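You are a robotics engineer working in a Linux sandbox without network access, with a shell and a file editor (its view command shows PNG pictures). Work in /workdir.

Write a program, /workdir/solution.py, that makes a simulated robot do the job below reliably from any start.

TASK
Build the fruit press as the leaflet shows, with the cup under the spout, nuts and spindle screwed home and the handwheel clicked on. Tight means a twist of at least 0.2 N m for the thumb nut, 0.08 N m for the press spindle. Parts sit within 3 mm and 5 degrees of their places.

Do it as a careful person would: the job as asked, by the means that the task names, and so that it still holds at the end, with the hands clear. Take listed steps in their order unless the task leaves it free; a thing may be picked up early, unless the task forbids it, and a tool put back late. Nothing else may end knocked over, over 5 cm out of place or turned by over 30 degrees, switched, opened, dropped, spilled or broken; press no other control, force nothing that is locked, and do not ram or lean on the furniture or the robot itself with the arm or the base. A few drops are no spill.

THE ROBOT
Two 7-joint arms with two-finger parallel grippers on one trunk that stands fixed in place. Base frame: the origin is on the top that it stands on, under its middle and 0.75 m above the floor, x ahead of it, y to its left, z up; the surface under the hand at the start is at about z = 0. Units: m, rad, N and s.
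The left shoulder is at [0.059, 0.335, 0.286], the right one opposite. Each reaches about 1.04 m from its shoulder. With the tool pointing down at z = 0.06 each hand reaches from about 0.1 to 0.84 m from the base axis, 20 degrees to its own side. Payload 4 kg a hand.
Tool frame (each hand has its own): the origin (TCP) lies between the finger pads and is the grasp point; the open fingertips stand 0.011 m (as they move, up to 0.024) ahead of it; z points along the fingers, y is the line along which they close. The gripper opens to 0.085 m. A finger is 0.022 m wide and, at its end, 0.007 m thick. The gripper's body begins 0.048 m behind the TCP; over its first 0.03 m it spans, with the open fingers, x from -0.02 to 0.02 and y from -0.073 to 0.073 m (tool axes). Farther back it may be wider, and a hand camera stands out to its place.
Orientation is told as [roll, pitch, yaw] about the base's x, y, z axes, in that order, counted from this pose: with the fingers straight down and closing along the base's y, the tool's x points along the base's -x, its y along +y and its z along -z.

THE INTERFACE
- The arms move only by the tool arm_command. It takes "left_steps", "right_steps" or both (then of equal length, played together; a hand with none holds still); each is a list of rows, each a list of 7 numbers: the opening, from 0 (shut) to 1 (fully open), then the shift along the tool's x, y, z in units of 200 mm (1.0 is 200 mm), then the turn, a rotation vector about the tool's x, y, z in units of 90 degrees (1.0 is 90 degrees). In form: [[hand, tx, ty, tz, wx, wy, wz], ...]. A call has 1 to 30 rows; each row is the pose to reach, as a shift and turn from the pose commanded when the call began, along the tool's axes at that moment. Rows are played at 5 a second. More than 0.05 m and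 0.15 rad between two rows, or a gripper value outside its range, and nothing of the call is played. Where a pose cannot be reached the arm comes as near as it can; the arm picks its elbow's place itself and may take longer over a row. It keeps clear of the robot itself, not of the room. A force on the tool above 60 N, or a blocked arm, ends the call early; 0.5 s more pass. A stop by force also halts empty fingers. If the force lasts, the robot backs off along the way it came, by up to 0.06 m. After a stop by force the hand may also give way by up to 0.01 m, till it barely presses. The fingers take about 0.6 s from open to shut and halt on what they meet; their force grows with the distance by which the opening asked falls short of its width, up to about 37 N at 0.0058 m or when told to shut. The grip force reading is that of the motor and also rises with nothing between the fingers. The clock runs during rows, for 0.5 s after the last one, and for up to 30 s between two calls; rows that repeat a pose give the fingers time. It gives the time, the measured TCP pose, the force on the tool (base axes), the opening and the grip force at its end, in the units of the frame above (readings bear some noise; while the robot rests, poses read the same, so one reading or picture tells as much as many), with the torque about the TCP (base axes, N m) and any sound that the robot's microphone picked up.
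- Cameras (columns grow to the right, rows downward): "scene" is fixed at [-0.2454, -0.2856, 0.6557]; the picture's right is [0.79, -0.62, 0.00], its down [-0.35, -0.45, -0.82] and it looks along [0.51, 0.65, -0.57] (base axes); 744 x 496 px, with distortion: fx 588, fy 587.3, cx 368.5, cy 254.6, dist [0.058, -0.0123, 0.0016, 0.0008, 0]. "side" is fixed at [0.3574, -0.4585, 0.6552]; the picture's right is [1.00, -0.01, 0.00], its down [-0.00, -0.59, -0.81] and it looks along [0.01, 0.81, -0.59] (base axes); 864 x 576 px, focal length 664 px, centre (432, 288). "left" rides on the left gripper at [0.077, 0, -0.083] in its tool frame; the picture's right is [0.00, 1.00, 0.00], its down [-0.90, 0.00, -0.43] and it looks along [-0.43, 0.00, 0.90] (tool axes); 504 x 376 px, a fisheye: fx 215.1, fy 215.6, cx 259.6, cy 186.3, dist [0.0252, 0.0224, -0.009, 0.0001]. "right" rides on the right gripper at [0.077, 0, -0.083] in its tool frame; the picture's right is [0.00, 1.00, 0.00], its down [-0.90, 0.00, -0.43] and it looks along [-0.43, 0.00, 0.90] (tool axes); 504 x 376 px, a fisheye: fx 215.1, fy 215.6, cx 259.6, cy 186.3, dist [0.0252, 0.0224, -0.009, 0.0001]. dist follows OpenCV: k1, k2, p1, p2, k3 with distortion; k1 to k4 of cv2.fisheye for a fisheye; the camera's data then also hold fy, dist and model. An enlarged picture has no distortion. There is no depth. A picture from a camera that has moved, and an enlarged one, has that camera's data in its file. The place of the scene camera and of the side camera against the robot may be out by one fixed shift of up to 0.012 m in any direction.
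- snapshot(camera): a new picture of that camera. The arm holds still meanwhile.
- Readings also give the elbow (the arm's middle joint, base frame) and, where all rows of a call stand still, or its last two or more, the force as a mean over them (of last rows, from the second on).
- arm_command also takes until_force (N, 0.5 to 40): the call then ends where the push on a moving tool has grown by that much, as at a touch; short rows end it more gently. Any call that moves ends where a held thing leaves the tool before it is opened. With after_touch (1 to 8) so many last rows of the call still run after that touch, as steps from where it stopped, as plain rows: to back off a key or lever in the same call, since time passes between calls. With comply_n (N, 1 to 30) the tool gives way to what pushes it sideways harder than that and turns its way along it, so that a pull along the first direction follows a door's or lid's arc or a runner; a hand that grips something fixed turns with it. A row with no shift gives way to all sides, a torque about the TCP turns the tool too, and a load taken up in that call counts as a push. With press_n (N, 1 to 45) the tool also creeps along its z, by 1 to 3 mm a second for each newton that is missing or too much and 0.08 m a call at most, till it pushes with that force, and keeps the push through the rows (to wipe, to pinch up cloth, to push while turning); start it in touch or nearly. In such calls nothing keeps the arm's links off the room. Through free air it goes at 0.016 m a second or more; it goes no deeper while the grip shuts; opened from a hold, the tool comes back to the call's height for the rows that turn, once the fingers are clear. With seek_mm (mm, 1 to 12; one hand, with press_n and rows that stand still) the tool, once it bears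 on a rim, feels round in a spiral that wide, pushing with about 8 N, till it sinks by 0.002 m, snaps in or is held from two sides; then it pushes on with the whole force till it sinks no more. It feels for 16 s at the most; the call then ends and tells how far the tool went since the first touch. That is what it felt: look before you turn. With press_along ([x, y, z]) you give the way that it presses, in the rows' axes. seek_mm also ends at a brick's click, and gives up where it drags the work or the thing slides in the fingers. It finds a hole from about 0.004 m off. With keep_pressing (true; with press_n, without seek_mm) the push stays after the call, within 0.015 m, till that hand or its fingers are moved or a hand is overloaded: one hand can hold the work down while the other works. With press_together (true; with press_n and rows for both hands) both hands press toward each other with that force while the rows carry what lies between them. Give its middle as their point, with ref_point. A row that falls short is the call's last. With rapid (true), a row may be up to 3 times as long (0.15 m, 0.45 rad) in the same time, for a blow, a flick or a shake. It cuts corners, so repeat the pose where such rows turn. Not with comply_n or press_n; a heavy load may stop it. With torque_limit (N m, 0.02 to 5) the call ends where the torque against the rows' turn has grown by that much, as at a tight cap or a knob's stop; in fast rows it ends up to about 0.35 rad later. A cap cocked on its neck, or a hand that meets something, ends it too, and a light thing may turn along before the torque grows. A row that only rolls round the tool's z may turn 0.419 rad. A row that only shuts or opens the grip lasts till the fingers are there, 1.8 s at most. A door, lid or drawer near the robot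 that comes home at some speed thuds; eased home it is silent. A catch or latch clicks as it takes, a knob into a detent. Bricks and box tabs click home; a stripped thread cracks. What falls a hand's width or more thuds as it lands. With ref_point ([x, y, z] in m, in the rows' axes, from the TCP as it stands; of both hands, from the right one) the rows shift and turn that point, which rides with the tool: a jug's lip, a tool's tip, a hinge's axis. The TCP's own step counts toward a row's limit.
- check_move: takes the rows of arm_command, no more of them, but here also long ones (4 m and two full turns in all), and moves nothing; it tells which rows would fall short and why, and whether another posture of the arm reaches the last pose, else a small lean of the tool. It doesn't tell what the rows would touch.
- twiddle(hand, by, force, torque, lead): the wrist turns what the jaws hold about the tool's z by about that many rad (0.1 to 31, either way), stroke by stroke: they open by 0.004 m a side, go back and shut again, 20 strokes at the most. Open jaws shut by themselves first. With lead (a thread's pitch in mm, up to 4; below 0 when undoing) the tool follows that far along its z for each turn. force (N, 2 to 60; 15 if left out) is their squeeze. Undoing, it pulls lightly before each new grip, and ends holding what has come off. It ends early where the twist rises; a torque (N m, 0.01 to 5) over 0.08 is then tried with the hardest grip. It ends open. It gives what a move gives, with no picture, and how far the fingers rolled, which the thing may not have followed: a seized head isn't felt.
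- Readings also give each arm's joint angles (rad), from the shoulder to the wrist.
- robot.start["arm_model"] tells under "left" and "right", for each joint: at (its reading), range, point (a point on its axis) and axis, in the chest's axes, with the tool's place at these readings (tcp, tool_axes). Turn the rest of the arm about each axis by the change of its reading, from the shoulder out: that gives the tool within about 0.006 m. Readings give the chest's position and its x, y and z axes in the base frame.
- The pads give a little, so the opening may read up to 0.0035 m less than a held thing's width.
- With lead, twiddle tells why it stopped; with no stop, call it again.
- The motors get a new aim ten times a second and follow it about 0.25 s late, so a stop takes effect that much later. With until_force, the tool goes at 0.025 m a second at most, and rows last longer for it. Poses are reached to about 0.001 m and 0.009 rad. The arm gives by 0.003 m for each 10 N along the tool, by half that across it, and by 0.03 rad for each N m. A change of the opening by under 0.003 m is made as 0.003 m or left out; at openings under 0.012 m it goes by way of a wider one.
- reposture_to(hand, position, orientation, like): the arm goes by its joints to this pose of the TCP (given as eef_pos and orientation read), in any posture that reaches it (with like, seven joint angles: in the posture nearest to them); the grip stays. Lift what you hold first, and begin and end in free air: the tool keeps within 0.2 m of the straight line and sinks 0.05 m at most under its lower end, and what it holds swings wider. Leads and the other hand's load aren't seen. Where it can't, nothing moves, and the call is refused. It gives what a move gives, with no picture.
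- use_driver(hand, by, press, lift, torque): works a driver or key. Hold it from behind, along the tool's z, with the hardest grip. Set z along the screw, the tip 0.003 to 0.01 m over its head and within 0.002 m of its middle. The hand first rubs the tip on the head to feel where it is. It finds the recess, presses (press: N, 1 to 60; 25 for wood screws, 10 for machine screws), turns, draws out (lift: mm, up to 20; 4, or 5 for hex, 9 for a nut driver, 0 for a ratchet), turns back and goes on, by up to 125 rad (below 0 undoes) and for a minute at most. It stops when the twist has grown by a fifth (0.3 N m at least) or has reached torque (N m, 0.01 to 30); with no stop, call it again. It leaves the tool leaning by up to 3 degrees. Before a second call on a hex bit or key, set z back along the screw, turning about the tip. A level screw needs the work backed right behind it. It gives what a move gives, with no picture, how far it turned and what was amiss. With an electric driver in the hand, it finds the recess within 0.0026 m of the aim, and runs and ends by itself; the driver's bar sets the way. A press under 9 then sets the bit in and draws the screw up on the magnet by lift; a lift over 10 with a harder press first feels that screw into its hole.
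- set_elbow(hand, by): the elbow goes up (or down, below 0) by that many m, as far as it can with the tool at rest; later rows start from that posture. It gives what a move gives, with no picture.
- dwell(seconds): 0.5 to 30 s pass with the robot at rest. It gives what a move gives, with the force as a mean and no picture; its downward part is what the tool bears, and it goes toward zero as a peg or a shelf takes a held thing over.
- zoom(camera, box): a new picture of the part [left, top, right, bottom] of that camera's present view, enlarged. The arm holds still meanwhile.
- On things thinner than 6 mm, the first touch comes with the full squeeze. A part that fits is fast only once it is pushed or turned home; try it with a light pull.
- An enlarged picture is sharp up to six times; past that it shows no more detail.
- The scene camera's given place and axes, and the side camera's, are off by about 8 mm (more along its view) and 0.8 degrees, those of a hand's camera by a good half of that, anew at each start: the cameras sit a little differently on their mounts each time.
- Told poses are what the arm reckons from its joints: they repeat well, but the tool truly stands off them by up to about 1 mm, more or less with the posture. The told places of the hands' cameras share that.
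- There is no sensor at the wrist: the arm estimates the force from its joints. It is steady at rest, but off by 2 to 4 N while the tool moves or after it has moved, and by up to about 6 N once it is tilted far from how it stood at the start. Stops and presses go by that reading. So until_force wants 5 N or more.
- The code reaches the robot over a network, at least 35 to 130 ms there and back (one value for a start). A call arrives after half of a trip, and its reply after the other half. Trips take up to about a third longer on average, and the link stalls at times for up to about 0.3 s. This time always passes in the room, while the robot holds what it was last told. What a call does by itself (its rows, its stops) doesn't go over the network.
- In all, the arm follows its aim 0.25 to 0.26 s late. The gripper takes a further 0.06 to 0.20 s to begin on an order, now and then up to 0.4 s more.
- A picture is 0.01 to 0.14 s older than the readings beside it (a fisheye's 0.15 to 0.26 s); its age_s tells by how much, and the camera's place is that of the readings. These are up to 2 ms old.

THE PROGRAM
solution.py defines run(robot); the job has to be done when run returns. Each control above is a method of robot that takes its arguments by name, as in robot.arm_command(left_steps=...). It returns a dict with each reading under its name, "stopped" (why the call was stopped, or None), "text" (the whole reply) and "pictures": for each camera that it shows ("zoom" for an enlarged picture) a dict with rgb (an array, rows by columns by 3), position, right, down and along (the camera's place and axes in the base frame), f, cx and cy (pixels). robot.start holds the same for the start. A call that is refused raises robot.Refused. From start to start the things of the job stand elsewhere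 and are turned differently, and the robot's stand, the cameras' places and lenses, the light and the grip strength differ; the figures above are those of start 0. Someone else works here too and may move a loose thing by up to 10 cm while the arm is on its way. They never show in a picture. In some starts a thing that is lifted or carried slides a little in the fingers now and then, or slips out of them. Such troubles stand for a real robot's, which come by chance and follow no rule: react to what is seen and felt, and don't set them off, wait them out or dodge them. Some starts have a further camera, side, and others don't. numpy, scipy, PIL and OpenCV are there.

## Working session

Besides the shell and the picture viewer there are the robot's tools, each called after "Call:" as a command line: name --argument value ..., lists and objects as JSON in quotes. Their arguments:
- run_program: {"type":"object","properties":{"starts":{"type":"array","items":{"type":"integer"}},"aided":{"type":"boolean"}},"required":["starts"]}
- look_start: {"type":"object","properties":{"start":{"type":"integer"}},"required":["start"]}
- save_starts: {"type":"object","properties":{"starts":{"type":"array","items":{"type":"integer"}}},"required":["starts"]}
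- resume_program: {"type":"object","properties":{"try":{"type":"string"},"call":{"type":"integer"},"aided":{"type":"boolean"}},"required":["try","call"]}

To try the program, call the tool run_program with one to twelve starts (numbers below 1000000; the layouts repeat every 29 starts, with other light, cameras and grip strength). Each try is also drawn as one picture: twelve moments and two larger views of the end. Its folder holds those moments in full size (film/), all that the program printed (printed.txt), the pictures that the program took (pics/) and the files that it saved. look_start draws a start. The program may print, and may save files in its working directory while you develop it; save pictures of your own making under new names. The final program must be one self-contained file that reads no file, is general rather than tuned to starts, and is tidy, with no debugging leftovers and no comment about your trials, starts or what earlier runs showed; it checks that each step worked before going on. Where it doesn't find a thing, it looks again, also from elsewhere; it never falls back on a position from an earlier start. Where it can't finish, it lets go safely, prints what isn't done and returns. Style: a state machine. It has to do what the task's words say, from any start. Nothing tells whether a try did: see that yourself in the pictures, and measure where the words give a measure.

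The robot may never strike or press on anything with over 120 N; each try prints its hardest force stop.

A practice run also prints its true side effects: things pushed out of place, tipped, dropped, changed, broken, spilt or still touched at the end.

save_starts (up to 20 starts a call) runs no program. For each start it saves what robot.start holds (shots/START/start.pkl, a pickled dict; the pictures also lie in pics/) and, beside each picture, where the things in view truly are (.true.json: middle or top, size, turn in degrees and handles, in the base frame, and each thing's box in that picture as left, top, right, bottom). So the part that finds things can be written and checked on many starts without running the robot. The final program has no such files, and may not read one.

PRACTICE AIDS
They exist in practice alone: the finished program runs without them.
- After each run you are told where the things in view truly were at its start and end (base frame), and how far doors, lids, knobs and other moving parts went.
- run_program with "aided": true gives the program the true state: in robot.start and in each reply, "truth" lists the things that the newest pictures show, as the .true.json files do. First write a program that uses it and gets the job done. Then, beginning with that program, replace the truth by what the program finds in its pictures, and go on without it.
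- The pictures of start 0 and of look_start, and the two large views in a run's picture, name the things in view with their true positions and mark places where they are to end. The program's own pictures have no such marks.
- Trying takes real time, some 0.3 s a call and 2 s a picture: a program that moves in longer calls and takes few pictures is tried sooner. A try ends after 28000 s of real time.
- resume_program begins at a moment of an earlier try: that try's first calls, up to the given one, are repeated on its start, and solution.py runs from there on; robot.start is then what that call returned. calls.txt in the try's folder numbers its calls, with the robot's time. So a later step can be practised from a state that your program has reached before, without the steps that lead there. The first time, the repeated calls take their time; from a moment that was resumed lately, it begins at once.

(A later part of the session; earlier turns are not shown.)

```bash
cd /workdir; ls; wc -l src/*.py; cat build.py; cat x3.py; cat x2.py
```

```text
__pycache__
build.py
core.py
dev
dev0.py
dev1.py
ex1.py
ex2.py
ex3.py
ex4.py
ex5.py
mont.py
pics
runs
shots
solution.py
src
src_run.py
start0
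tmp
x0.py
x1.py
x2.py
x3.py
  103 src/a_geometry.py
  261 src/b_shapes.py
  272 src/c_vision.py
  172 src/d_arms.py
  131 src/e_space.py
  153 src/f_parts.py
  261 src/g_search.py
  144 src/h_plan.py
  496 src/i_builder.py
 1993 total
import glob,sys
src=''.join(open(f).read() for f in sorted(glob.glob('/workdir/src/*.py')))
open('/workdir/core.py','w').write(src)
extra=''.join('\n'+open(f).read() for f in sys.argv[1:])
open('/workdir/solution.py','w').write(src.rstrip('\n')+'\n'+extra)
print(len(src.splitlines()),'lines')

# ---- development: quiet prints, and parts let go on purpose during the swing to practise the recovery
DROP, MOST, DROP_SPAN, DROP_KINDS = 0.25, 4, (0.03, 1.0), 'cup pan stave hoop plunger yoke nut spindle handwheel'
RNG = np.random.default_rng()
_print = print
def print(*a): say('  print', *a); (_print(*a) if 'ot done' in a[0] or 'built' in a[0] or 'Traceback' in a[0] or 'Error' in a[0] else None)
_travel = Builder.travel
def travel(s, joints):
    hand = s.hand
    if hand.held_width and LOG.setdefault('drops', 0) < MOST and s.part.kind.name in DROP_KINDS and RNG.random() < DROP * (0.4 if s.part.kind is STAVE else 1):
        route = next(s.space().routes(hand.side, hand.joints, joints, s.skin()), None)
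        if route:
            LOG['drops'] += 1; s.parked.discard(hand.side)
            if route[0]: hand.move(raised(hand.aim, route[0]), settle=0)
            path = [hand.joints, *route[1]]; lengths = np.r_[0, np.cumsum([norm(forward(hand.side, a)[2][:3, 3] - forward(hand.side, b)[2][:3, 3]) + 1 for a, b in zip(path, path[1:])])]
            share = RNG.uniform(*DROP_SPAN); at = share * lengths[-1]
            for a, b, l0, l1 in zip(path, path[1:], lengths, lengths[1:]):
                if l0 < at:
                    end = a + (b - a) * min((at - l0) / (l1 - l0), 1); pieces = int((abs(end - a) / 0.9).max()) + 1
                    for k in range(1, pieces + 1): hand.swing(a + (end - a) * k / pieces)
            say('  INJECT', s.part.kind.name, '%.2f' % share, show(hand.tool @ s.hold))
            for o in (min(hand.gap + 22, 85), 0): r = s.robot.arm_command(**{f'{hand.side}_steps': [[o / 85, 0, 0, 0, 0, 0, 0]] * 4})
            hand.read(r); raise Slipped('injected')
    return _travel(s, joints)
Builder.travel = travel


# ---- development logging (not part of the final program)
import pickle, time, os, sys, traceback, warnings
warnings.filterwarnings('ignore', 'Gimbal')
np.set_printoptions(precision=1, suppress=True, linewidth=220)
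LOG = dict(n=0, t=0.0, b=None, calls=0, merits=[])
def say(*a):
    with open('log.txt', 'a') as f: f.write(f"[{LOG['t']:.0f} c{LOG['calls']} cpu{time.process_time():.0f}] " + ' '.join(str(x) for x in a) + '\n')
def show(T): return np.r_[T[:3, 3], np.degrees(Rotation.from_matrix(T[:3, :3]).as_euler('xyz'))]
def diff(A, B):
    d = untwist(inv(A) @ B); return np.r_[d[:3], np.degrees(d[3:])]
def pack(v): return dict(tool=v.tool, gap=v.gap, focal=v.focal, middle=v.middle, side=v.side, png=cv2.imencode('.jpg', v.rgb, [1, 96, cv2.IMWRITE_JPEG_SAMPLING_FACTOR, cv2.IMWRITE_JPEG_SAMPLING_FACTOR_444])[1])
def draw(v, items, others=(), reach=1):
    im = np.ascontiguousarray(v.rgb[..., ::-1]).copy()
    for shape, pose in items:
        m = Matches(v, shape, pose, reach, [*others, v.gripper]); ok = m.agreeing(pose)
        for u, k in zip(v.project(apply(pose, m.points)), ok): cv2.circle(im, tuple(int(a) for a in np.round(u * 16)), 14, (0, 255, 0) if k else (255, 0, 255), -1, cv2.LINE_AA, 4)
    return im
def snapshot_state(b):
    T = b.table.things
    return dict(things=[(t.kind.name, t.pose) for t in T], on=[T.index(t.on) if t.on in T else None for t in T], lost=[(t.kind.name, t.pose) for t in b.table.lost],
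                corner=b.table.corner, err={s: h.lens.error.copy() for s, h in b.hands.items()}, done=[s.done for s in b.steps],
                joints={s: h.joints for s, h in b.hands.items()}, t=LOG['t'], calls=LOG['calls'])
class Spy:
    def __init__(s, robot): s.r = robot; s.start = robot.start; s.Refused = robot.Refused
    def __getattr__(s, name):
        def call(**k):
            LOG['calls'] += 1
            try: r = getattr(s.r, name)(**k)
            except s.r.Refused as e: say('  REFUSED', name, str(e)[:200], np.round(LOG['b'].hand.joints, 2).tolist(), np.round(k.get('like', 0), 2).tolist()); raise
            LOG['t'] = r.get('time_s', LOG['t'])
            if 'truth' in r and name == 'zoom': LOG['truth'] = r['truth']
            if 'seek_mm' in k: say('  SEEK')
            if r.get('stopped') or r.get('heard'): say('  stop', name, (r.get('stopped') or '')[:110], 'heard', r.get('heard'))
            return r
        return call
_zoom = Hand.zoom
def zoom(s, box):
    v = _zoom(s, box); v.side = s.side; v.n = LOG['n'] = LOG['n'] + 1; LOG['last'] = v
    with open('views.pkl', 'ab') as f: pickle.dump(dict(pack(v), n=v.n, state=snapshot_state(LOG['b']), truth=LOG.pop('truth', None)), f)
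    return v
Hand.zoom = zoom
_match = Table.match
def match(s, thing, views, doubt, *a, **k):
    LOG['merits'] = []; r = _match(s, thing, views, doubt, *a, **k); v = views[-1]; m = LOG['merits']
    what = 'many' if len(views) > 1 else 'base' if doubt is STEADY else 'held' if doubt is IN_HAND else 'measure'
    say(f'  v{v.n}', what, thing.kind.name, 'OK' if r[0] > CONVINCING else 'FAIL', '%.2f' % r[0], '(%.2f %.2f of %d)' % (m[0], max(m[1:]), len(m) - 1) if m[1:] else '', 'd', diff(thing.pose, r[1]), '->', show(r[1]))
    if len(views) == 1: cv2.imwrite(f'v{v.n:03d}.jpg', draw(v, [(thing.kind.shape, r[1])], s.around(thing, r[1])))
    return r
Table.match = match
_judge = judge
def judge(*a, **k):
    r = _judge(*a, **k); LOG['merits'].append(r[0]); return r
_adopt = Table.adopt
def adopt(s, thing, matches):
    r = _adopt(s, thing, matches); m = sorted(matches, key=lambda m: -m[0])
    say('  adopt', r, thing.kind.name, *(('%.2f' % m[0][0], show(m[0][1]), 'next', ['%.2f' % k for k, p in m if norm(p[:3, 3] - m[0][1][:3, 3]) > 15][:2]) if m else ()))
    return r
Table.adopt = adopt
_review = Table.review
def review(s, views): say('  views', [v.n for v in views]); return _review(s, views)
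Table.review = review
def wrap_state(name):
    f = getattr(Builder, name)
    def g(s):
        say(name.upper(), s.step.name if s.step else '', s.hand.side, s.doubts[0] if name == 'review' else '')
        try: r = f(s)
        except Exception as e: say('  EXC', type(e).__name__, e); raise
        if name == 'choose' and r is State.APPROACH:
            t = s.transfer; lean = lambda P: round(np.degrees(np.arccos(min(1, -(P @ t.grip)[2, 2]))))
            say('  plan', s.step.name.replace(' ', '_'), s.part.kind.name, t.side, 'cost %.1f' % t.cost, 'w', t.pinch.width, 'lean', lean(t.source), lean(t.goal), '' if t.final else 'RELAY', show(t.source), show(t.goal))
        if name == 'calibrate': say('  lens', *[h.lens.error * [1, 1, 1, 1e3, 1e3, 1e3] for h in s.hands.values()], show(s.stand.pose), s.table.corner, np.round(LOG['merits'][-4:], 2).tolist())
        if name in ('take_stock', 'search'): pickle.dump(dict(snapshot_state(s), clutter=s.table.clutter.astype(np.uint16), lens={k: h.lens.data for k, h in s.hands.items()}), open(f'table{LOG["n"]}.pkl', 'wb'))
        return r
    setattr(Builder, name, g)
for _s in State: wrap_state(_s.name.lower())
def run(robot):
    b = LOG['b'] = Builder(Spy(robot))
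    try: b.run()
    except Exception: say(traceback.format_exc()); print(traceback.format_exc()[-600:])
    say('END', *[f'\n    {t.kind.name} {show(t.pose)}' for t in b.table.things])
```

```bash
cd /workdir; cat src/a_geometry.py src/b_shapes.py src/c_vision.py
```

```text
"""Builds the fruit press.

The hand cameras survey the table and find every part by its edges. A state machine then takes the
parts in the leaflet's order: look, grip, carry, fit, check. Lengths are in mm and poses are 4 x 4
matrices in the base frame; angles are in degrees, except for joints and rotation vectors (rad).
"""
import functools
from dataclasses import dataclass, field, replace
from enum import Enum, auto

import cv2
import numpy as np
from scipy import ndimage
from scipy.spatial.transform import Rotation

# ------------------------------------------------------------------------------------- geometry

inv = np.linalg.inv
norm = np.linalg.norm


def frame(position=(0, 0, 0), axes=np.eye(3)):
    pose = np.eye(4)
    pose[:3, :3], pose[:3, 3] = axes, position
    return pose


def shift(x=0.0, y=0.0, z=0.0):
    return frame((x, y, z))


def turn(axis, degrees):
    c, s = np.cos(np.radians(degrees)), np.sin(np.radians(degrees))
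    i, j = {"x": (1, 2), "y": (2, 0), "z": (0, 1)}[axis]
    pose = np.eye(4)
    pose[i, i], pose[i, j], pose[j, i], pose[j, j] = c, -s, s, c
    return pose


def flat(x, y, yaw, z=0.0):
    return shift(x, y, z) @ turn("z", yaw)


def twist(vector):
    """The pose for a shift and a rotation vector."""
    return frame(vector[:3], Rotation.from_rotvec(vector[3:]).as_matrix())


def untwist(pose):
    return np.r_[pose[:3, 3], Rotation.from_matrix(pose[:3, :3]).as_rotvec()]


def apply(pose, points):
    return np.asarray(points) @ pose[:3, :3].T + pose[:3, 3]


def raised(pose, height):
    return shift(z=height) @ pose


def yaw_of(pose):
    return np.degrees(np.arctan2(pose[1, 0], pose[0, 0]))


def angle_between(a, b):
    return np.degrees(np.arctan2(norm(np.cross(a, b)), np.dot(a, b)))


def wrap(angle, period=360.0):
    return (angle + period / 2) % period - period / 2


def polygon(sides, radius, start=0.0):
    angles = np.radians(start) + 2 * np.pi * np.arange(sides) / sides
    return radius * np.c_[np.cos(angles), np.sin(angles)]


def hexagon(apothem):
    return polygon(6, apothem / np.cos(np.pi / 6))


def rectangle(x0, x1, y0, y1):
    return np.array([[x0, y0], [x1, y0], [x1, y1], [x0, y1]], float)


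def spun(corners, degrees):
    return np.asarray(corners) @ turn("z", degrees)[:2, :2].T


def attitudes_of(step, period):
    """Turns in all directions, about step degrees apart, of a thing that repeats itself round z with a period."""
    found = []
    for lean in np.linspace(0, 180, int(180 / step) + 2):
        for roll in np.linspace(0, period, int(period / step * abs(np.sin(np.radians(lean)))) + 1, endpoint=False):
            found += [turn("z", yaw) @ turn("y", lean) @ turn("z", roll) for yaw in np.arange(0, 360, step)]
    return found


def distance_to_segment(points, a, b):
    share = np.clip((points - a) @ (b - a) / ((b - a) @ (b - a)), 0, 1)
    return norm(points - a - share[..., None] * (b - a), axis=-1)


# --------------------------------------------------------------------------------------- shapes


class Shape:
    """A thing's sharp edges, round sides and convex solids in its own frame, its tints, and those of its small parts."""

    SPACING = 3.0

    def __init__(self, *tints, trim=None):
        self.tints, self.trim = tints or ("grey",), trim
        self.edges = np.empty((0, 6))
        self.rounds = []
        self.solids = []

    def line(self, a, b):
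        a, b = np.array(a, float), np.array(b, float)
        count = int(np.clip(norm(b - a) / self.SPACING, 4, 30))
        share = np.arange(1, count + 1)[:, None] / (count + 1)
        along = np.tile((b - a) / norm(b - a), (count, 1))
        self.edges = np.r_[self.edges, np.c_[a + share * (b - a), along]]
        return self

    def path(self, corners, z):
        for a, b in zip(corners, corners[1:]):
            self.line((*a, z), (*b, z))
        return self

    def outline(self, corners, z):
        return self.path([*corners, corners[0]], z)

    def ring(self, radius, z, at=(0, 0), span=(0, 360)):
        count = int(np.clip(np.radians(span[1] - span[0]) * radius / self.SPACING, 24, 90))
        angles = np.radians(np.interp(np.arange(count) + 0.5, (0, count), span))
        c, s = np.cos(angles), np.sin(angles)
        self.edges = np.r_[self.edges, np.c_[at[0] + radius * c, at[1] + radius * s, z + 0 * c, -s, c, 0 * c]]
        return self

    def prism(self, corners, z0, z1):
        corners = np.array(corners, float)
        normals = (np.roll(corners, -1, 0) - corners)[:, ::-1] * (1, -1)
        normals /= norm(normals, axis=1)[:, None] * np.sign((normals * (corners - corners.mean(0))).sum())
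        planes = np.r_[np.c_[normals, 0 * normals[:, 0], (normals * corners).sum(1)], [[0, 0, 1, z1], [0, 0, -1, -z0]]]
        vertices = np.array([(*corner, z) for z in (z0, z1) for corner in corners])
        self.solids.append((vertices, planes))
        return self

    def block(self, corners, z0, z1):
        """A prism with the edges of both its faces."""
        return self.prism(corners, z0, z1).outline(corners, z0).outline(corners, z1)

    def box(self, corners, z0, z1):
        """A prism with all its edges."""
        for corner in corners:
            self.line((*corner, z0), (*corner, z1))
        return self.block(corners, z0, z1)

    def sides(self, radius, z0, z1, at=(0, 0)):
        self.rounds.append((radius, z0, z1, np.array(at, float)))
        return self

    def rod(self, radius, z0, z1, at=(0, 0)):
        return self.sides(radius, z0, z1, at).prism(polygon(24, radius) + at, z0, z1)

    def wall(self, inner, outer, z0, z1):
        """The solid between two outlines with equally many corners."""
        for k in range(len(inner)):
            self.prism([inner[k - 1], outer[k - 1], outer[k], inner[k]], z0, z1)
        return self

    def points(self, eye):
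        """Edge points with their directions, the outlines of round sides as seen from the eye included."""
        found = [self.edges]
        for radius, z0, z1, at in self.rounds:
            count = int(np.clip((z1 - z0) / 2, 4, 14))
            towards = eye[:2] - at
            spread = np.arccos(min(radius / (norm(towards) + 1e-6), 1))
            for angle in np.arctan2(towards[1], towards[0]) + np.array([-spread, spread]):
                rows = np.tile([*(at + radius * np.array([np.cos(angle), np.sin(angle)])), 0, 0, 0, 1.0], (count, 1))
                rows[:, 2] = np.linspace(z0, z1, count + 2)[1:-1]
                found.append(rows)
        found = np.concatenate(found)
        return found[:, :3], found[:, 3:]

    def visible(self, eye, most):
        """An even choice of the edge points that the eye sees."""
        points, along = self.points(eye)
        chosen = np.arange(0, len(points), len(points) // (3 * most) + 1)
        chosen = chosen[~self.hides(points[chosen], eye, -0.5)]
        chosen = chosen[np.linspace(0, len(chosen) - 1, min(most, len(chosen))).astype(int)]
        return points[chosen], along[chosen]

    def hides(self, points, eye, margin):
        """Which points a solid, grown by the margin, hides from the eye."""
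        planes, firsts = self.faces
        outside = planes[:, :3] @ points.T - planes[:, 3:] - margin
        rate = planes[:, :3] @ (eye - points).T
        crossing = -outside / np.where(abs(rate) < 1e-9, 1e-9, rate)
        enters = np.maximum.reduceat(np.where(rate < 0, crossing, 0), firsts).clip(0)
        return (enters < np.minimum.reduceat(np.where(rate >= 0, crossing, 1), firsts)).any(0)

    def distances(self, points):
        """About how far each point is outside the solids."""
        planes, firsts = self.faces
        return np.maximum.reduceat(planes[:, :3] @ points.T - planes[:, 3:], firsts).min(0)

    def faces(self):
        """The planes of all solids, and where those of each solid begin."""
        planes = [planes for _, planes in self.solids]
        return np.concatenate(planes), np.cumsum([0, *map(len, planes)])[:-1]

    def vertices(self):
        return np.concatenate([vertices for vertices, _ in self.solids])

    def skin(self):
        """Points all over the solids' surfaces."""
        found = [self.vertices]
        for vertices, planes in self.solids:
            ticks = [np.linspace(low, high, int((high - low) / 7) + 2) for low, high in zip(vertices.min(0), vertices.max(0))]
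            grid = np.stack(np.meshgrid(*ticks), -1).reshape(-1, 3)
            depth = (planes[:, 3] - grid @ planes[:, :3].T).min(1)
            found.append(grid[(depth > -0.01) & (depth < 3)])
        return np.concatenate(found)

    def inner(self):
        """Points spread evenly through the solids."""
        points = np.random.default_rng(0).uniform(self.vertices.min(0), self.vertices.max(0), (3000, 3))
        return points[self.distances(points) < -0.8][:200]

    def centre(self):
        return (self.vertices.min(0) + self.vertices.max(0)) / 2

    def radius(self):
        return norm(self.vertices - self.centre, axis=1).max()


POST_Y, POST_TOP, STUD_TOP, PLATFORM, SEAT_X = 83.0, 166.0, 201.0, 60.0, 96.0
STAVE_RADIUS, STAVE_LENGTH = 39.5, 70.0
RACK_SLOTS = [shift(x, y, 12) for x in (-36, 36) for y in (-40, 0, 40)]


def stand_shape():
    """x points from the platform's middle to the cup's seat."""
    shape = Shape("green", trim="grey").prism(rectangle(-69, 69, -99, 99), 0, 11).prism(rectangle(0, 129, -32, 32), 0, 11)
    for z in (2, 10):
        shape.path([(-70, -88), (-70, 88)], z).path([(130, -21), (130, 21)], z)
        for side in (1, -1):
            for a, b in (((-58, 100), (58, 100)), ((70, 88), (70, 36)), ((73, 33), (118, 33))):
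                shape.path(np.array([a, b]) * (1, side), z)
    for at in ((0, POST_Y), (0, -POST_Y)):
        shape.rod(7, 30, POST_TOP, at).ring(7, POST_TOP, at).rod(4, POST_TOP, STUD_TOP - 1, at).ring(3.1, STUD_TOP, at)
    shape.ring(69.5, PLATFORM - 2).prism(polygon(36, 69.5), 50, PLATFORM - 2)
    return shape.ring(25, 15, (SEAT_X, 0)).ring(22.4, 15, (SEAT_X, 0))


def cup_shape():
    shape = Shape().ring(21, 38.6).ring(18.7, 38.6).ring(21, 0).sides(21, 0, 38.6)
    return shape.prism(polygon(24, 21), 0, 38.6)


def pan_shape():
    """x points along the spout."""
    shape = Shape().ring(62, 23, span=(14, 346)).ring(58.5, 23, span=(14, 346)).ring(62, 0, span=(20, 340))
    shape.outline(hexagon(33.6), 16).prism(hexagon(33.6), 0, 16).prism(polygon(24, 62), 0, 4)
    for k in range(6):
        shape.path(spun([(48.2, -12), (48.2, 12)], 30 + 60 * k), 18)
        shape.outline(spun([(39, 0), (48.6, -6), (48.6, 6)], 60 * k), 16)
    for k in range(1, 24):
        shape.prism(spun(rectangle(58.5, 61.4, -8.2, 8.2), 15 * k), 0, 23)
    for side in (1, -1):
        shape.path([(64, 11.8 * side), (86, 11.8 * side), (86, 9 * side), (64, 9 * side)], 13.7)
    return shape.prism(rectangle(58, 86, -11.8, 11.8), 0, 13.7)


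def stave_shape():
    return Shape("oak", trim="wood").box(rectangle(-18, 18, -4, 4), 0, STAVE_LENGTH)


def hoop_shape():
    """x points to a corner."""
    shape = Shape().outline(hexagon(48.5), 16).outline(hexagon(36.5), 16).outline(hexagon(48.5), 0)
    return shape.outline(hexagon(44.3), 0).wall(hexagon(36.5), hexagon(48.5), 0, 16)


def plunger_shape():
    return Shape().ring(34, 12).ring(34, 2).rod(34, 0, 12).rod(9, 14, 77).ring(7.8, 78)


def yoke_shape():
    shape = Shape("green", trim="brass").block(rectangle(-99, 99, -15, 15), 0, 16).ring(13, 20).ring(6.75, 20).rod(13, 16, 20)
    for z in (0, 16):
        shape.ring(4.7, z, (POST_Y, 0)).ring(4.7, z, (-POST_Y, 0))
    return shape


def holder_shape():
    return Shape().ring(26, 30).ring(7.4, 30).ring(26, 0).rod(26, 0, 30)


def nut_shape():
    return Shape("brass").ring(13.8, 16).ring(4.2, 16).ring(13.8, 5).rod(13.8, 5, 16).ring(8.5, 0).ring(4.2, 0).rod(8.5, 0, 5)


def spindle_shape():
    """From the tip up: thread, head and the handwheel's pin."""
    shape = Shape().rod(5.3, 1.5, 26).rod(14, 26, 41).rod(5, 41, 53)
    return shape.ring(3.8, 0).ring(14, 26).ring(14, 41).ring(3.7, 54)


def wheel_shape():
    return Shape("red").ring(27.3, 14).ring(27.3, 0).ring(12, 16).prism(polygon(24, 27.3), 0, 14).prism(polygon(12, 11), 14, 18)


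def rack_shape(filled):
    shape = Shape("grey", *["oak"] * filled).block(rectangle(-64.5, 64.5, -54.5, 54.5), 0, 12)
    for slot in RACK_SLOTS:
        corners = rectangle(-22, 22, -6.5, 6.5) + slot[:2, 3]
        shape.prism(corners, 12, 22).path(corners[:2], 22).path(corners[2:], 22)
        if filled:
            shape.box(rectangle(-18, 18, -4, 4) + slot[:2, 3], 12, 12 + STAVE_LENGTH)
    return shape


def leaflet_shape():
    """A board that leans back by 30 degrees; x points from the middle of its lower edge to its back."""
    shape = Shape()
    for x in np.arange(0, 150, 7.5):
        shape.prism(rectangle(x, 165, -213, 213), x * 1.732, (x + 7.5) * 1.732)
    return shape


def fingertip(gap):
    """How far the fingertips stand ahead of the TCP."""
    return np.sqrt(58.0**2 - (gap / 2 - 6) ** 2) - 34


@functools.lru_cache(maxsize=None)
def gripper_shape(gap):
    """The hand in the tool frame; its edges are those of the light strip on each finger pad."""
    shape, tip, half = Shape(), fingertip(gap), gap / 2
    for side in (1, -1):
        for start, end, width, outer in ((0, 6, 11, 8), (6, 28, 11, 13), (28, 38, 11, 20), (38, 44, 13, 26), (44, 52, 18, 34), (52, 66, 20, 48)):
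            shape.prism(rectangle(-width, width, half, min(half + outer, 75)) * (1, side), tip - end, tip - start)
        for y in (half + 1.6, half + 6.65):
            shape.line((11, side * y, tip - 36.6), (11, side * y, tip - 2.6))
        for z in (tip - 36.6, tip - 2.6):
            shape.line((11, side * (half + 1.6), z), (11, side * (half + 6.65), z))
    knuckles = min(half + 64, 75)
    shape.prism(rectangle(-20, 20, -knuckles, knuckles), -93, -48).prism(polygon(12, 44), -170, -80)
    shape.prism(rectangle(-56, -30, -18, 18), -118, -80).prism(rectangle(30, 80, -46, 46), -170, -135)
    return shape


CAMERA_BODY = Shape().prism(rectangle(66, 102, -16, 16), -114, -79).prism(rectangle(38, 70, -16, 16), -130, -100)


# --------------------------------------------------------------------------------------- vision

CAMERA_MOUNT = frame((76.8, 0, -82.5), [[0, -0.90268, -0.43031], [1, 0, 0], [0, -0.43031, 0.90268]])
TINTS = [("wood", 0, 0), ("oak", 0.14, 0), ("oak", 0.2, -0.2), ("oak", 0.05, 0.2), ("grey", -0.22, 0.33), ("green", -0.63, 0.15),
         ("green", -0.42, 0.26), ("red", 0.76, 0.28), ("red", 0.2, 0.38), ("brass", 0.04, -0.65), ("blue", -1.0, 0.9)]
DIRECTIONS = 8


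def chroma(rgb):
    """The logarithms of red and of blue over green."""
    logs = np.log(cv2.blur(np.asarray(rgb, np.float32), (3, 3)) + 4)
    return logs[..., ::2] - logs[..., 1:2]


def direction_of(x, y):
    return np.rint(np.arctan2(y, x) * DIRECTIONS / np.pi).astype(int) % DIRECTIONS


class Lens:
    """A hand camera: its fisheye's data, how it renders the table's wood, and how far it sits off its told mount."""

    def __init__(self, picture):
        self.data, self.error = picture, np.zeros(6)
        colours = chroma(picture["rgb"]).reshape(-1, 2)
        self.wood = np.median(colours[(abs(colours - (0.35, -0.52)) < (0.25, 0.37)).all(1)], 0)

    @property
    def mount(self):
        return CAMERA_MOUNT @ twist(self.error)

    def box_around(self, ray, half_angle):
        """The square of the fisheye picture that spans an angle (rad) to each side of a ray."""
        data = self.data
        off_axis = np.arctan2(norm(ray[:2]), ray[2])
        bent = off_axis * (1 + np.dot(data["dist"][:4], off_axis ** np.array([2, 4, 6, 8])))
        middle = np.array([data["cx"], data["cy"]]) + data["f"] * bent * ray[:2] / (norm(ray[:2]) + 1e-9)
        size = np.array(data["rgb"].shape[1::-1])
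        half = np.clip(data["f"] * half_angle, size[0] / 12, size[1] / 2)
        middle = np.clip(middle, half, size - half)
        return [int(round(value)) for value in (*(middle - half), *(middle + half))]


class View:
    """An enlarged picture of a hand camera, with the pose and opening that the hand had."""

    def __init__(self, picture, lens, tcp, gap):
        left, _, right = np.linalg.svd(np.array([picture["right"], picture["down"], picture["along"]]).T)
        self.tool = frame(tcp, left @ right @ CAMERA_MOUNT[:3, :3].T)
        self.lens, self.gap = lens, gap
        self.rgb = np.asarray(picture["rgb"], np.uint8)
        self.focal, self.middle = picture["f"], np.array([picture["cx"], picture["cy"]])

    @property
    def camera(self):
        return self.tool @ self.lens.mount

    @property
    def eye(self):
        return self.camera[:3, 3]

    @property
    def gripper(self):
        return gripper_shape(round(self.gap, 1)), self.tool

    def pixels(self, seen):
        """Pixels of points given in the camera's frame."""
        return self.middle + self.focal * seen[..., :2] / np.maximum(seen[..., 2:], 1e-3)

    def project(self, points):
        return self.pixels(apply(inv(self.camera), points))

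    def inside(self, pixels, border=4):
        return ((pixels >= border) & (pixels < np.array(self.rgb.shape[1::-1]) - 1 - border)).all(-1)

    def shows(self, points, border=4):
        return self.inside(self.project(points), border)

    def scale_at(self, point):
        """Pixels for each mm."""
        return self.focal / max(apply(inv(self.camera), point)[2], 1)

    def levels(self):
        """The picture on a root scale, where dark edges count as much as bright ones."""
        return np.uint8(15.7 * np.sqrt(self.rgb + np.float32(8)) + 0.5)

    def tints(self):
        """For each pixel, the nearest of the TINTS, which are given by their chroma over that of the table's wood."""
        colours = chroma(self.rgb) - np.float32(self.lens.wood)
        return np.uint8(np.argmin([((colours - np.float32(tint)) ** 2).sum(-1) for _, *tint in TINTS], 0))

    def tinted(self, *tints):
        """Which pixels have one of the tints; glare passes for any light one."""
        found = np.array([name in tints for name, _, _ in TINTS])[self.tints]
        return found | (self.rgb[..., 0] > 245) if {"brass", "grey", "oak"} & set(tints) else found

    def edge_distances(self):
        """At half size, for each direction of the normal, the distance (px of the full size) to the nearest edge."""
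        image = cv2.pyrDown(self.levels)
        edges = cv2.Canny(image, 20, 40, L2gradient=True) > 0
        dx, dy = (cv2.Sobel(image, cv2.CV_32F, *order) for order in ((1, 0), (0, 1)))
        angles = np.arctan2(2 * (dx * dy).sum(-1), (dx * dx - dy * dy).sum(-1)) * DIRECTIONS / (2 * np.pi)
        masks = [edges & (abs(wrap(angles - k, DIRECTIONS)) < 0.9) for k in range(DIRECTIONS)]
        return np.uint8([2 * cv2.distanceTransform(np.uint8(~mask), cv2.DIST_L2, 3).clip(0, 127) for mask in masks])

    def silhouette(self, bodies):
        mask, to_camera = np.zeros(self.rgb.shape[:2], np.uint8), inv(self.camera)
        for shape, pose in bodies:
            for vertices, _ in shape.solids:
                seen = apply(to_camera @ pose, vertices)
                if seen[:, 2].min() > 1:
                    cv2.fillConvexPoly(mask, cv2.convexHull(np.int32(np.rint(self.pixels(seen)).clip(-9000, 9000))), 1)
        return mask > 0

    def nearest_edges(self, pixels, normals, reach, tints):
        """Offset (px) and contrast of the best edge within reach along each normal, beside one of the tints.

        Grey things mirror other tints, so any edge will do for them.
        """
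        step = max(0.5, reach / 12)
        low, high = np.int32(pixels.min(0) - 2 * reach - 6).clip(0), np.int32(pixels.max(0) + 2 * reach + 7)
        image = cv2.GaussianBlur(np.float32(self.levels[low[1]:high[1], low[0]:high[0]]), (0, 0), max(0.8, step))
        offsets = step * np.arange(-np.ceil(reach / step) - 2, np.ceil(reach / step) + 2.5)
        profile = 0
        for aside in (-3 * step, 0, 3 * step):
            starts = pixels - low + aside * normals[:, ::-1] * (1, -1)
            grid = (starts[:, None] + offsets[:, None] * normals[:, None]).astype(np.float32)
            profile = profile + cv2.remap(image, grid, None, cv2.INTER_CUBIC, borderMode=cv2.BORDER_REPLICATE) / 3
        slope = norm(profile[:, 2:] - profile[:, :-2], axis=2)
        before, here, after, offsets = slope[:, :-2], slope[:, 1:-1], slope[:, 2:], offsets[2:-2]
        merit = np.where((here > before) & (here >= after), np.sqrt(here) * np.exp(-((offsets / reach) ** 2)), 0)
        if "grey" not in tints:
            grid = np.float32(pixels[:, None] + offsets[:, None] * normals[:, None])
            merit *= cv2.remap(cv2.dilate(np.uint8(self.tinted(*tints)), np.ones((7, 7))), grid, None, cv2.INTER_NEAREST)
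        best = np.arange(len(pixels)), merit.argmax(1)
        a, b, c = before[best], here[best], after[best]
        return offsets[best[1]] + step * 0.5 * (a - c) / np.minimum(a - 2 * b + c, -1e-6), np.where(merit[best] > 0, b, 0)


def hidden(points, eye, bodies):
    """Which points lie behind or in one of the bodies."""
    found = np.zeros(len(points), bool)
    for shape, pose in bodies:
        back = inv(pose)
        found[~found] = shape.hides(apply(back, points[~found]), apply(back, eye), 0.5)
    return found


class Matches:
    """The edge points of a shape that one view shows, each paired with an edge of the picture."""

    FAINTEST = 2.5

    def __init__(self, view, shape, pose, reach, others=()):
        self.view, camera = view, view.camera
        eye = apply(inv(pose), camera[:3, 3])
        points, along = shape.points(eye)
        to_camera = inv(camera) @ pose
        seen = apply(to_camera, points)
        shown = (seen[:, 2] > 10) & view.inside(view.pixels(seen))
        shown[shown] = ~shape.hides(points[shown], eye, -0.5)
        shown[shown] = ~hidden(apply(pose, points[shown]), view.eye, others)
        self.points, pixels = points[shown], view.pixels(seen[shown])
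        tangents = view.pixels(apply(to_camera, self.points + 0.1 * along[shown])) - pixels
        self.normals = tangents[:, ::-1] * (1, -1) / (norm(tangents, axis=1)[:, None] + 1e-12)
        self.scale = view.focal / np.median(seen[shown, 2]) if shown.any() else 1.0
        self.reach = max(reach * self.scale, 1.5)
        offsets, contrast = view.nearest_edges(pixels, self.normals, self.reach, (*shape.tints, shape.trim)) if shown.any() else np.zeros((2, 0))
        self.targets = pixels + offsets[:, None] * self.normals
        self.weights = np.where(contrast > self.FAINTEST, np.minimum(contrast / 12, 1), 0)

    def linearise(self, pose):
        """Misses (mm), their weights, and their slopes by a twist of the thing and of the camera."""
        to_camera = inv(self.view.camera) @ pose
        seen = apply(to_camera, self.points)
        misses = ((self.view.pixels(seen) - self.targets) * self.normals).sum(1)
        weights = self.weights / (1 + (misses / max(self.reach / 4, 0.5)) ** 2)
        slope = np.c_[self.normals, -(self.normals * seen[:, :2]).sum(1) / seen[:, 2]] * self.view.focal / seen[:, 2:] / self.scale
        local = slope @ to_camera[:3, :3]
        return misses / self.scale, weights, np.c_[local, np.cross(self.points, local)], -np.c_[slope, np.cross(seen, slope)]

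    def agreeing(self, pose):
        """For each point, whether the picture has an edge right on it."""
        return (self.weights > 0) & (abs(self.linearise(pose)[0]) < max(1.0, 0.9 / self.scale))


def fit(shape, pose, views, doubt, reaches, others=(), plane=np.eye(4)):
    """Moves a shape onto the edges of the views; returns its pose and the share of its edges that are there.

    doubt is how far its middle may be off (3 in mm) and it may be turned (3 in degrees), along the axes of
    the plane. Its size is left a little free, so that a slight misfit does not pass for a change of distance.
    """
    stiffness = 1 / np.r_[doubt[:3], np.radians(doubt[3:]), 0.3 / shape.radius] ** 2
    axes = frame(shape.centre, pose[:3, :3].T @ plane[:3, :3])
    turned, lever = axes[:3, :3], np.cross(np.eye(3), shape.centre)
    to_own = np.block([[turned, lever @ turned], [np.zeros((3, 3)), turned]])
    first, moved = pose, np.zeros(7)
    for reach in reaches:
        matches = [Matches(view, shape, pose, reach, [*others, view.gripper]) for view in views]
        for _ in range(4):
            system, pull = np.diag(stiffness), stiffness * moved
            for match in matches:
                misses, weights, slopes, _ = match.linearise(pose)
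                slopes = np.c_[slopes @ to_own, (slopes[:, :3] * (match.points - shape.centre)).sum(1)]
                system = system + slopes.T @ (slopes * weights[:, None])
                pull = pull + slopes.T @ (weights * (misses + slopes[:, 6] * moved[6]))
            moved = moved - np.linalg.solve(system, pull)
            pose = first @ axes @ twist(moved[:6]) @ inv(axes)
    agreeing = np.concatenate([Matches(view, shape, pose, 1.6, [*others, view.gripper]).agreeing(pose) for view in views])
    return pose, agreeing.sum() / max(len(agreeing), 15)


def edge_support(shape, views, places, attitudes, slack):
    """Yields for each attitude how well the shape's edges would lie on edges of the views at each place."""
    sights = []
    for view in views:
        to_camera = inv(view.camera)
        middles = np.float32(apply(to_camera, places))
        near = np.flatnonzero(view.inside(view.pixels(middles), -0.5 * shape.radius * view.focal / middles[:, 2:].clip(1)))
        if len(near):
            middle = places[near].mean(0)
            merits = np.float32(np.exp(-0.5 * (np.arange(256) / (slack * view.scale_at(middle))) ** 2))
            table = np.pad(merits[view.edge_distances], ((0, 0), (1, 1), (1, 1)), constant_values=-1)
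            sights.append((view, to_camera, near, middle, middles[near], table))
    for attitude in attitudes:
        hits, seen = np.zeros((2, len(places)), np.float32)
        for view, to_camera, near, middle, middles, table in sights:
            points, along = shape.visible(apply(inv(attitude), view.eye - middle), 48)
            offsets, along = apply(attitude, points) @ to_camera[:3, :3].T, along @ (to_camera @ attitude)[:3, :3].T
            there = apply(to_camera, middle) + offsets
            tangents = view.pixels(there + along) - view.pixels(there)
            x, y, z = (middles[:, axis] + np.float32(offsets[:, axis, None]) for axis in range(3))
            zoom = np.float32(view.focal / 2) / z.clip(1)
            columns = np.int32(x * zoom + np.float32(view.middle[0] / 2 + 1.5)).clip(0, table.shape[2] - 1)
            rows = np.int32(y * zoom + np.float32(view.middle[1] / 2 + 1.5)).clip(0, table.shape[1] - 1)
            layers = np.int32(direction_of(tangents[:, 1:], -tangents[:, :1]))
            found = table.take((layers * table.shape[1] + rows) * table.shape[2] + columns)
            hits[near] += found.clip(0).sum(0)
            seen[near] += (found >= 0).sum(0)
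        yield hits / (seen + 12)


def calibrate(lens, finger_views, shape, pose, views):
    """Finds how the camera sits on its mount, from the hand's own fingers and a thing seen from several sides."""
    lens.error = np.zeros(6)
    shifts = np.mgrid[-9:9:0.8, -9:9:0.8, -16:16:1.5].reshape(3, -1).T
    support = 0
    for view in finger_views:
        places = view.tool[:3, 3] - shifts @ view.camera[:3, :3].T
        support = support + next(edge_support(view.gripper[0], [view], places, [frame(axes=view.tool[:3, :3])], 0.6))
    lens.error[:3] = shifts[support.argmax()]
    stiffness = 1 / np.array([5, 5, 8, 0.015, 0.015, 0.015, 50, 50, 1.0, 0.002, 0.002, 0.5]) ** 2
    first, moved = pose, np.r_[lens.error, np.zeros(6)]
    for reach in (12, 10, 8, 6, 4, 3, 2, 1.5, 1, 1, 0.7):
        fingers = [Matches(view, *view.gripper, min(reach, 2.0)) for view in finger_views]
        matches = [Matches(view, shape, pose, reach, [view.gripper]) for view in views]
        for _ in range(4):
            system, pull = np.diag(stiffness), stiffness * moved
            for match in fingers + matches:
                on_hand = match in fingers
                misses, weights, by_thing, by_camera = match.linearise(match.view.tool if on_hand else pose)
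                slopes = np.c_[by_camera, by_thing * (not on_hand)]
                weights = weights * (4 if on_hand else 0.3)
                system = system + slopes.T @ (slopes * weights[:, None])
                pull = pull + slopes.T @ (weights * misses)
            moved = moved - np.linalg.solve(system, pull)
            lens.error, pose = moved[:6], first @ twist(moved[6:])
    return pose
```

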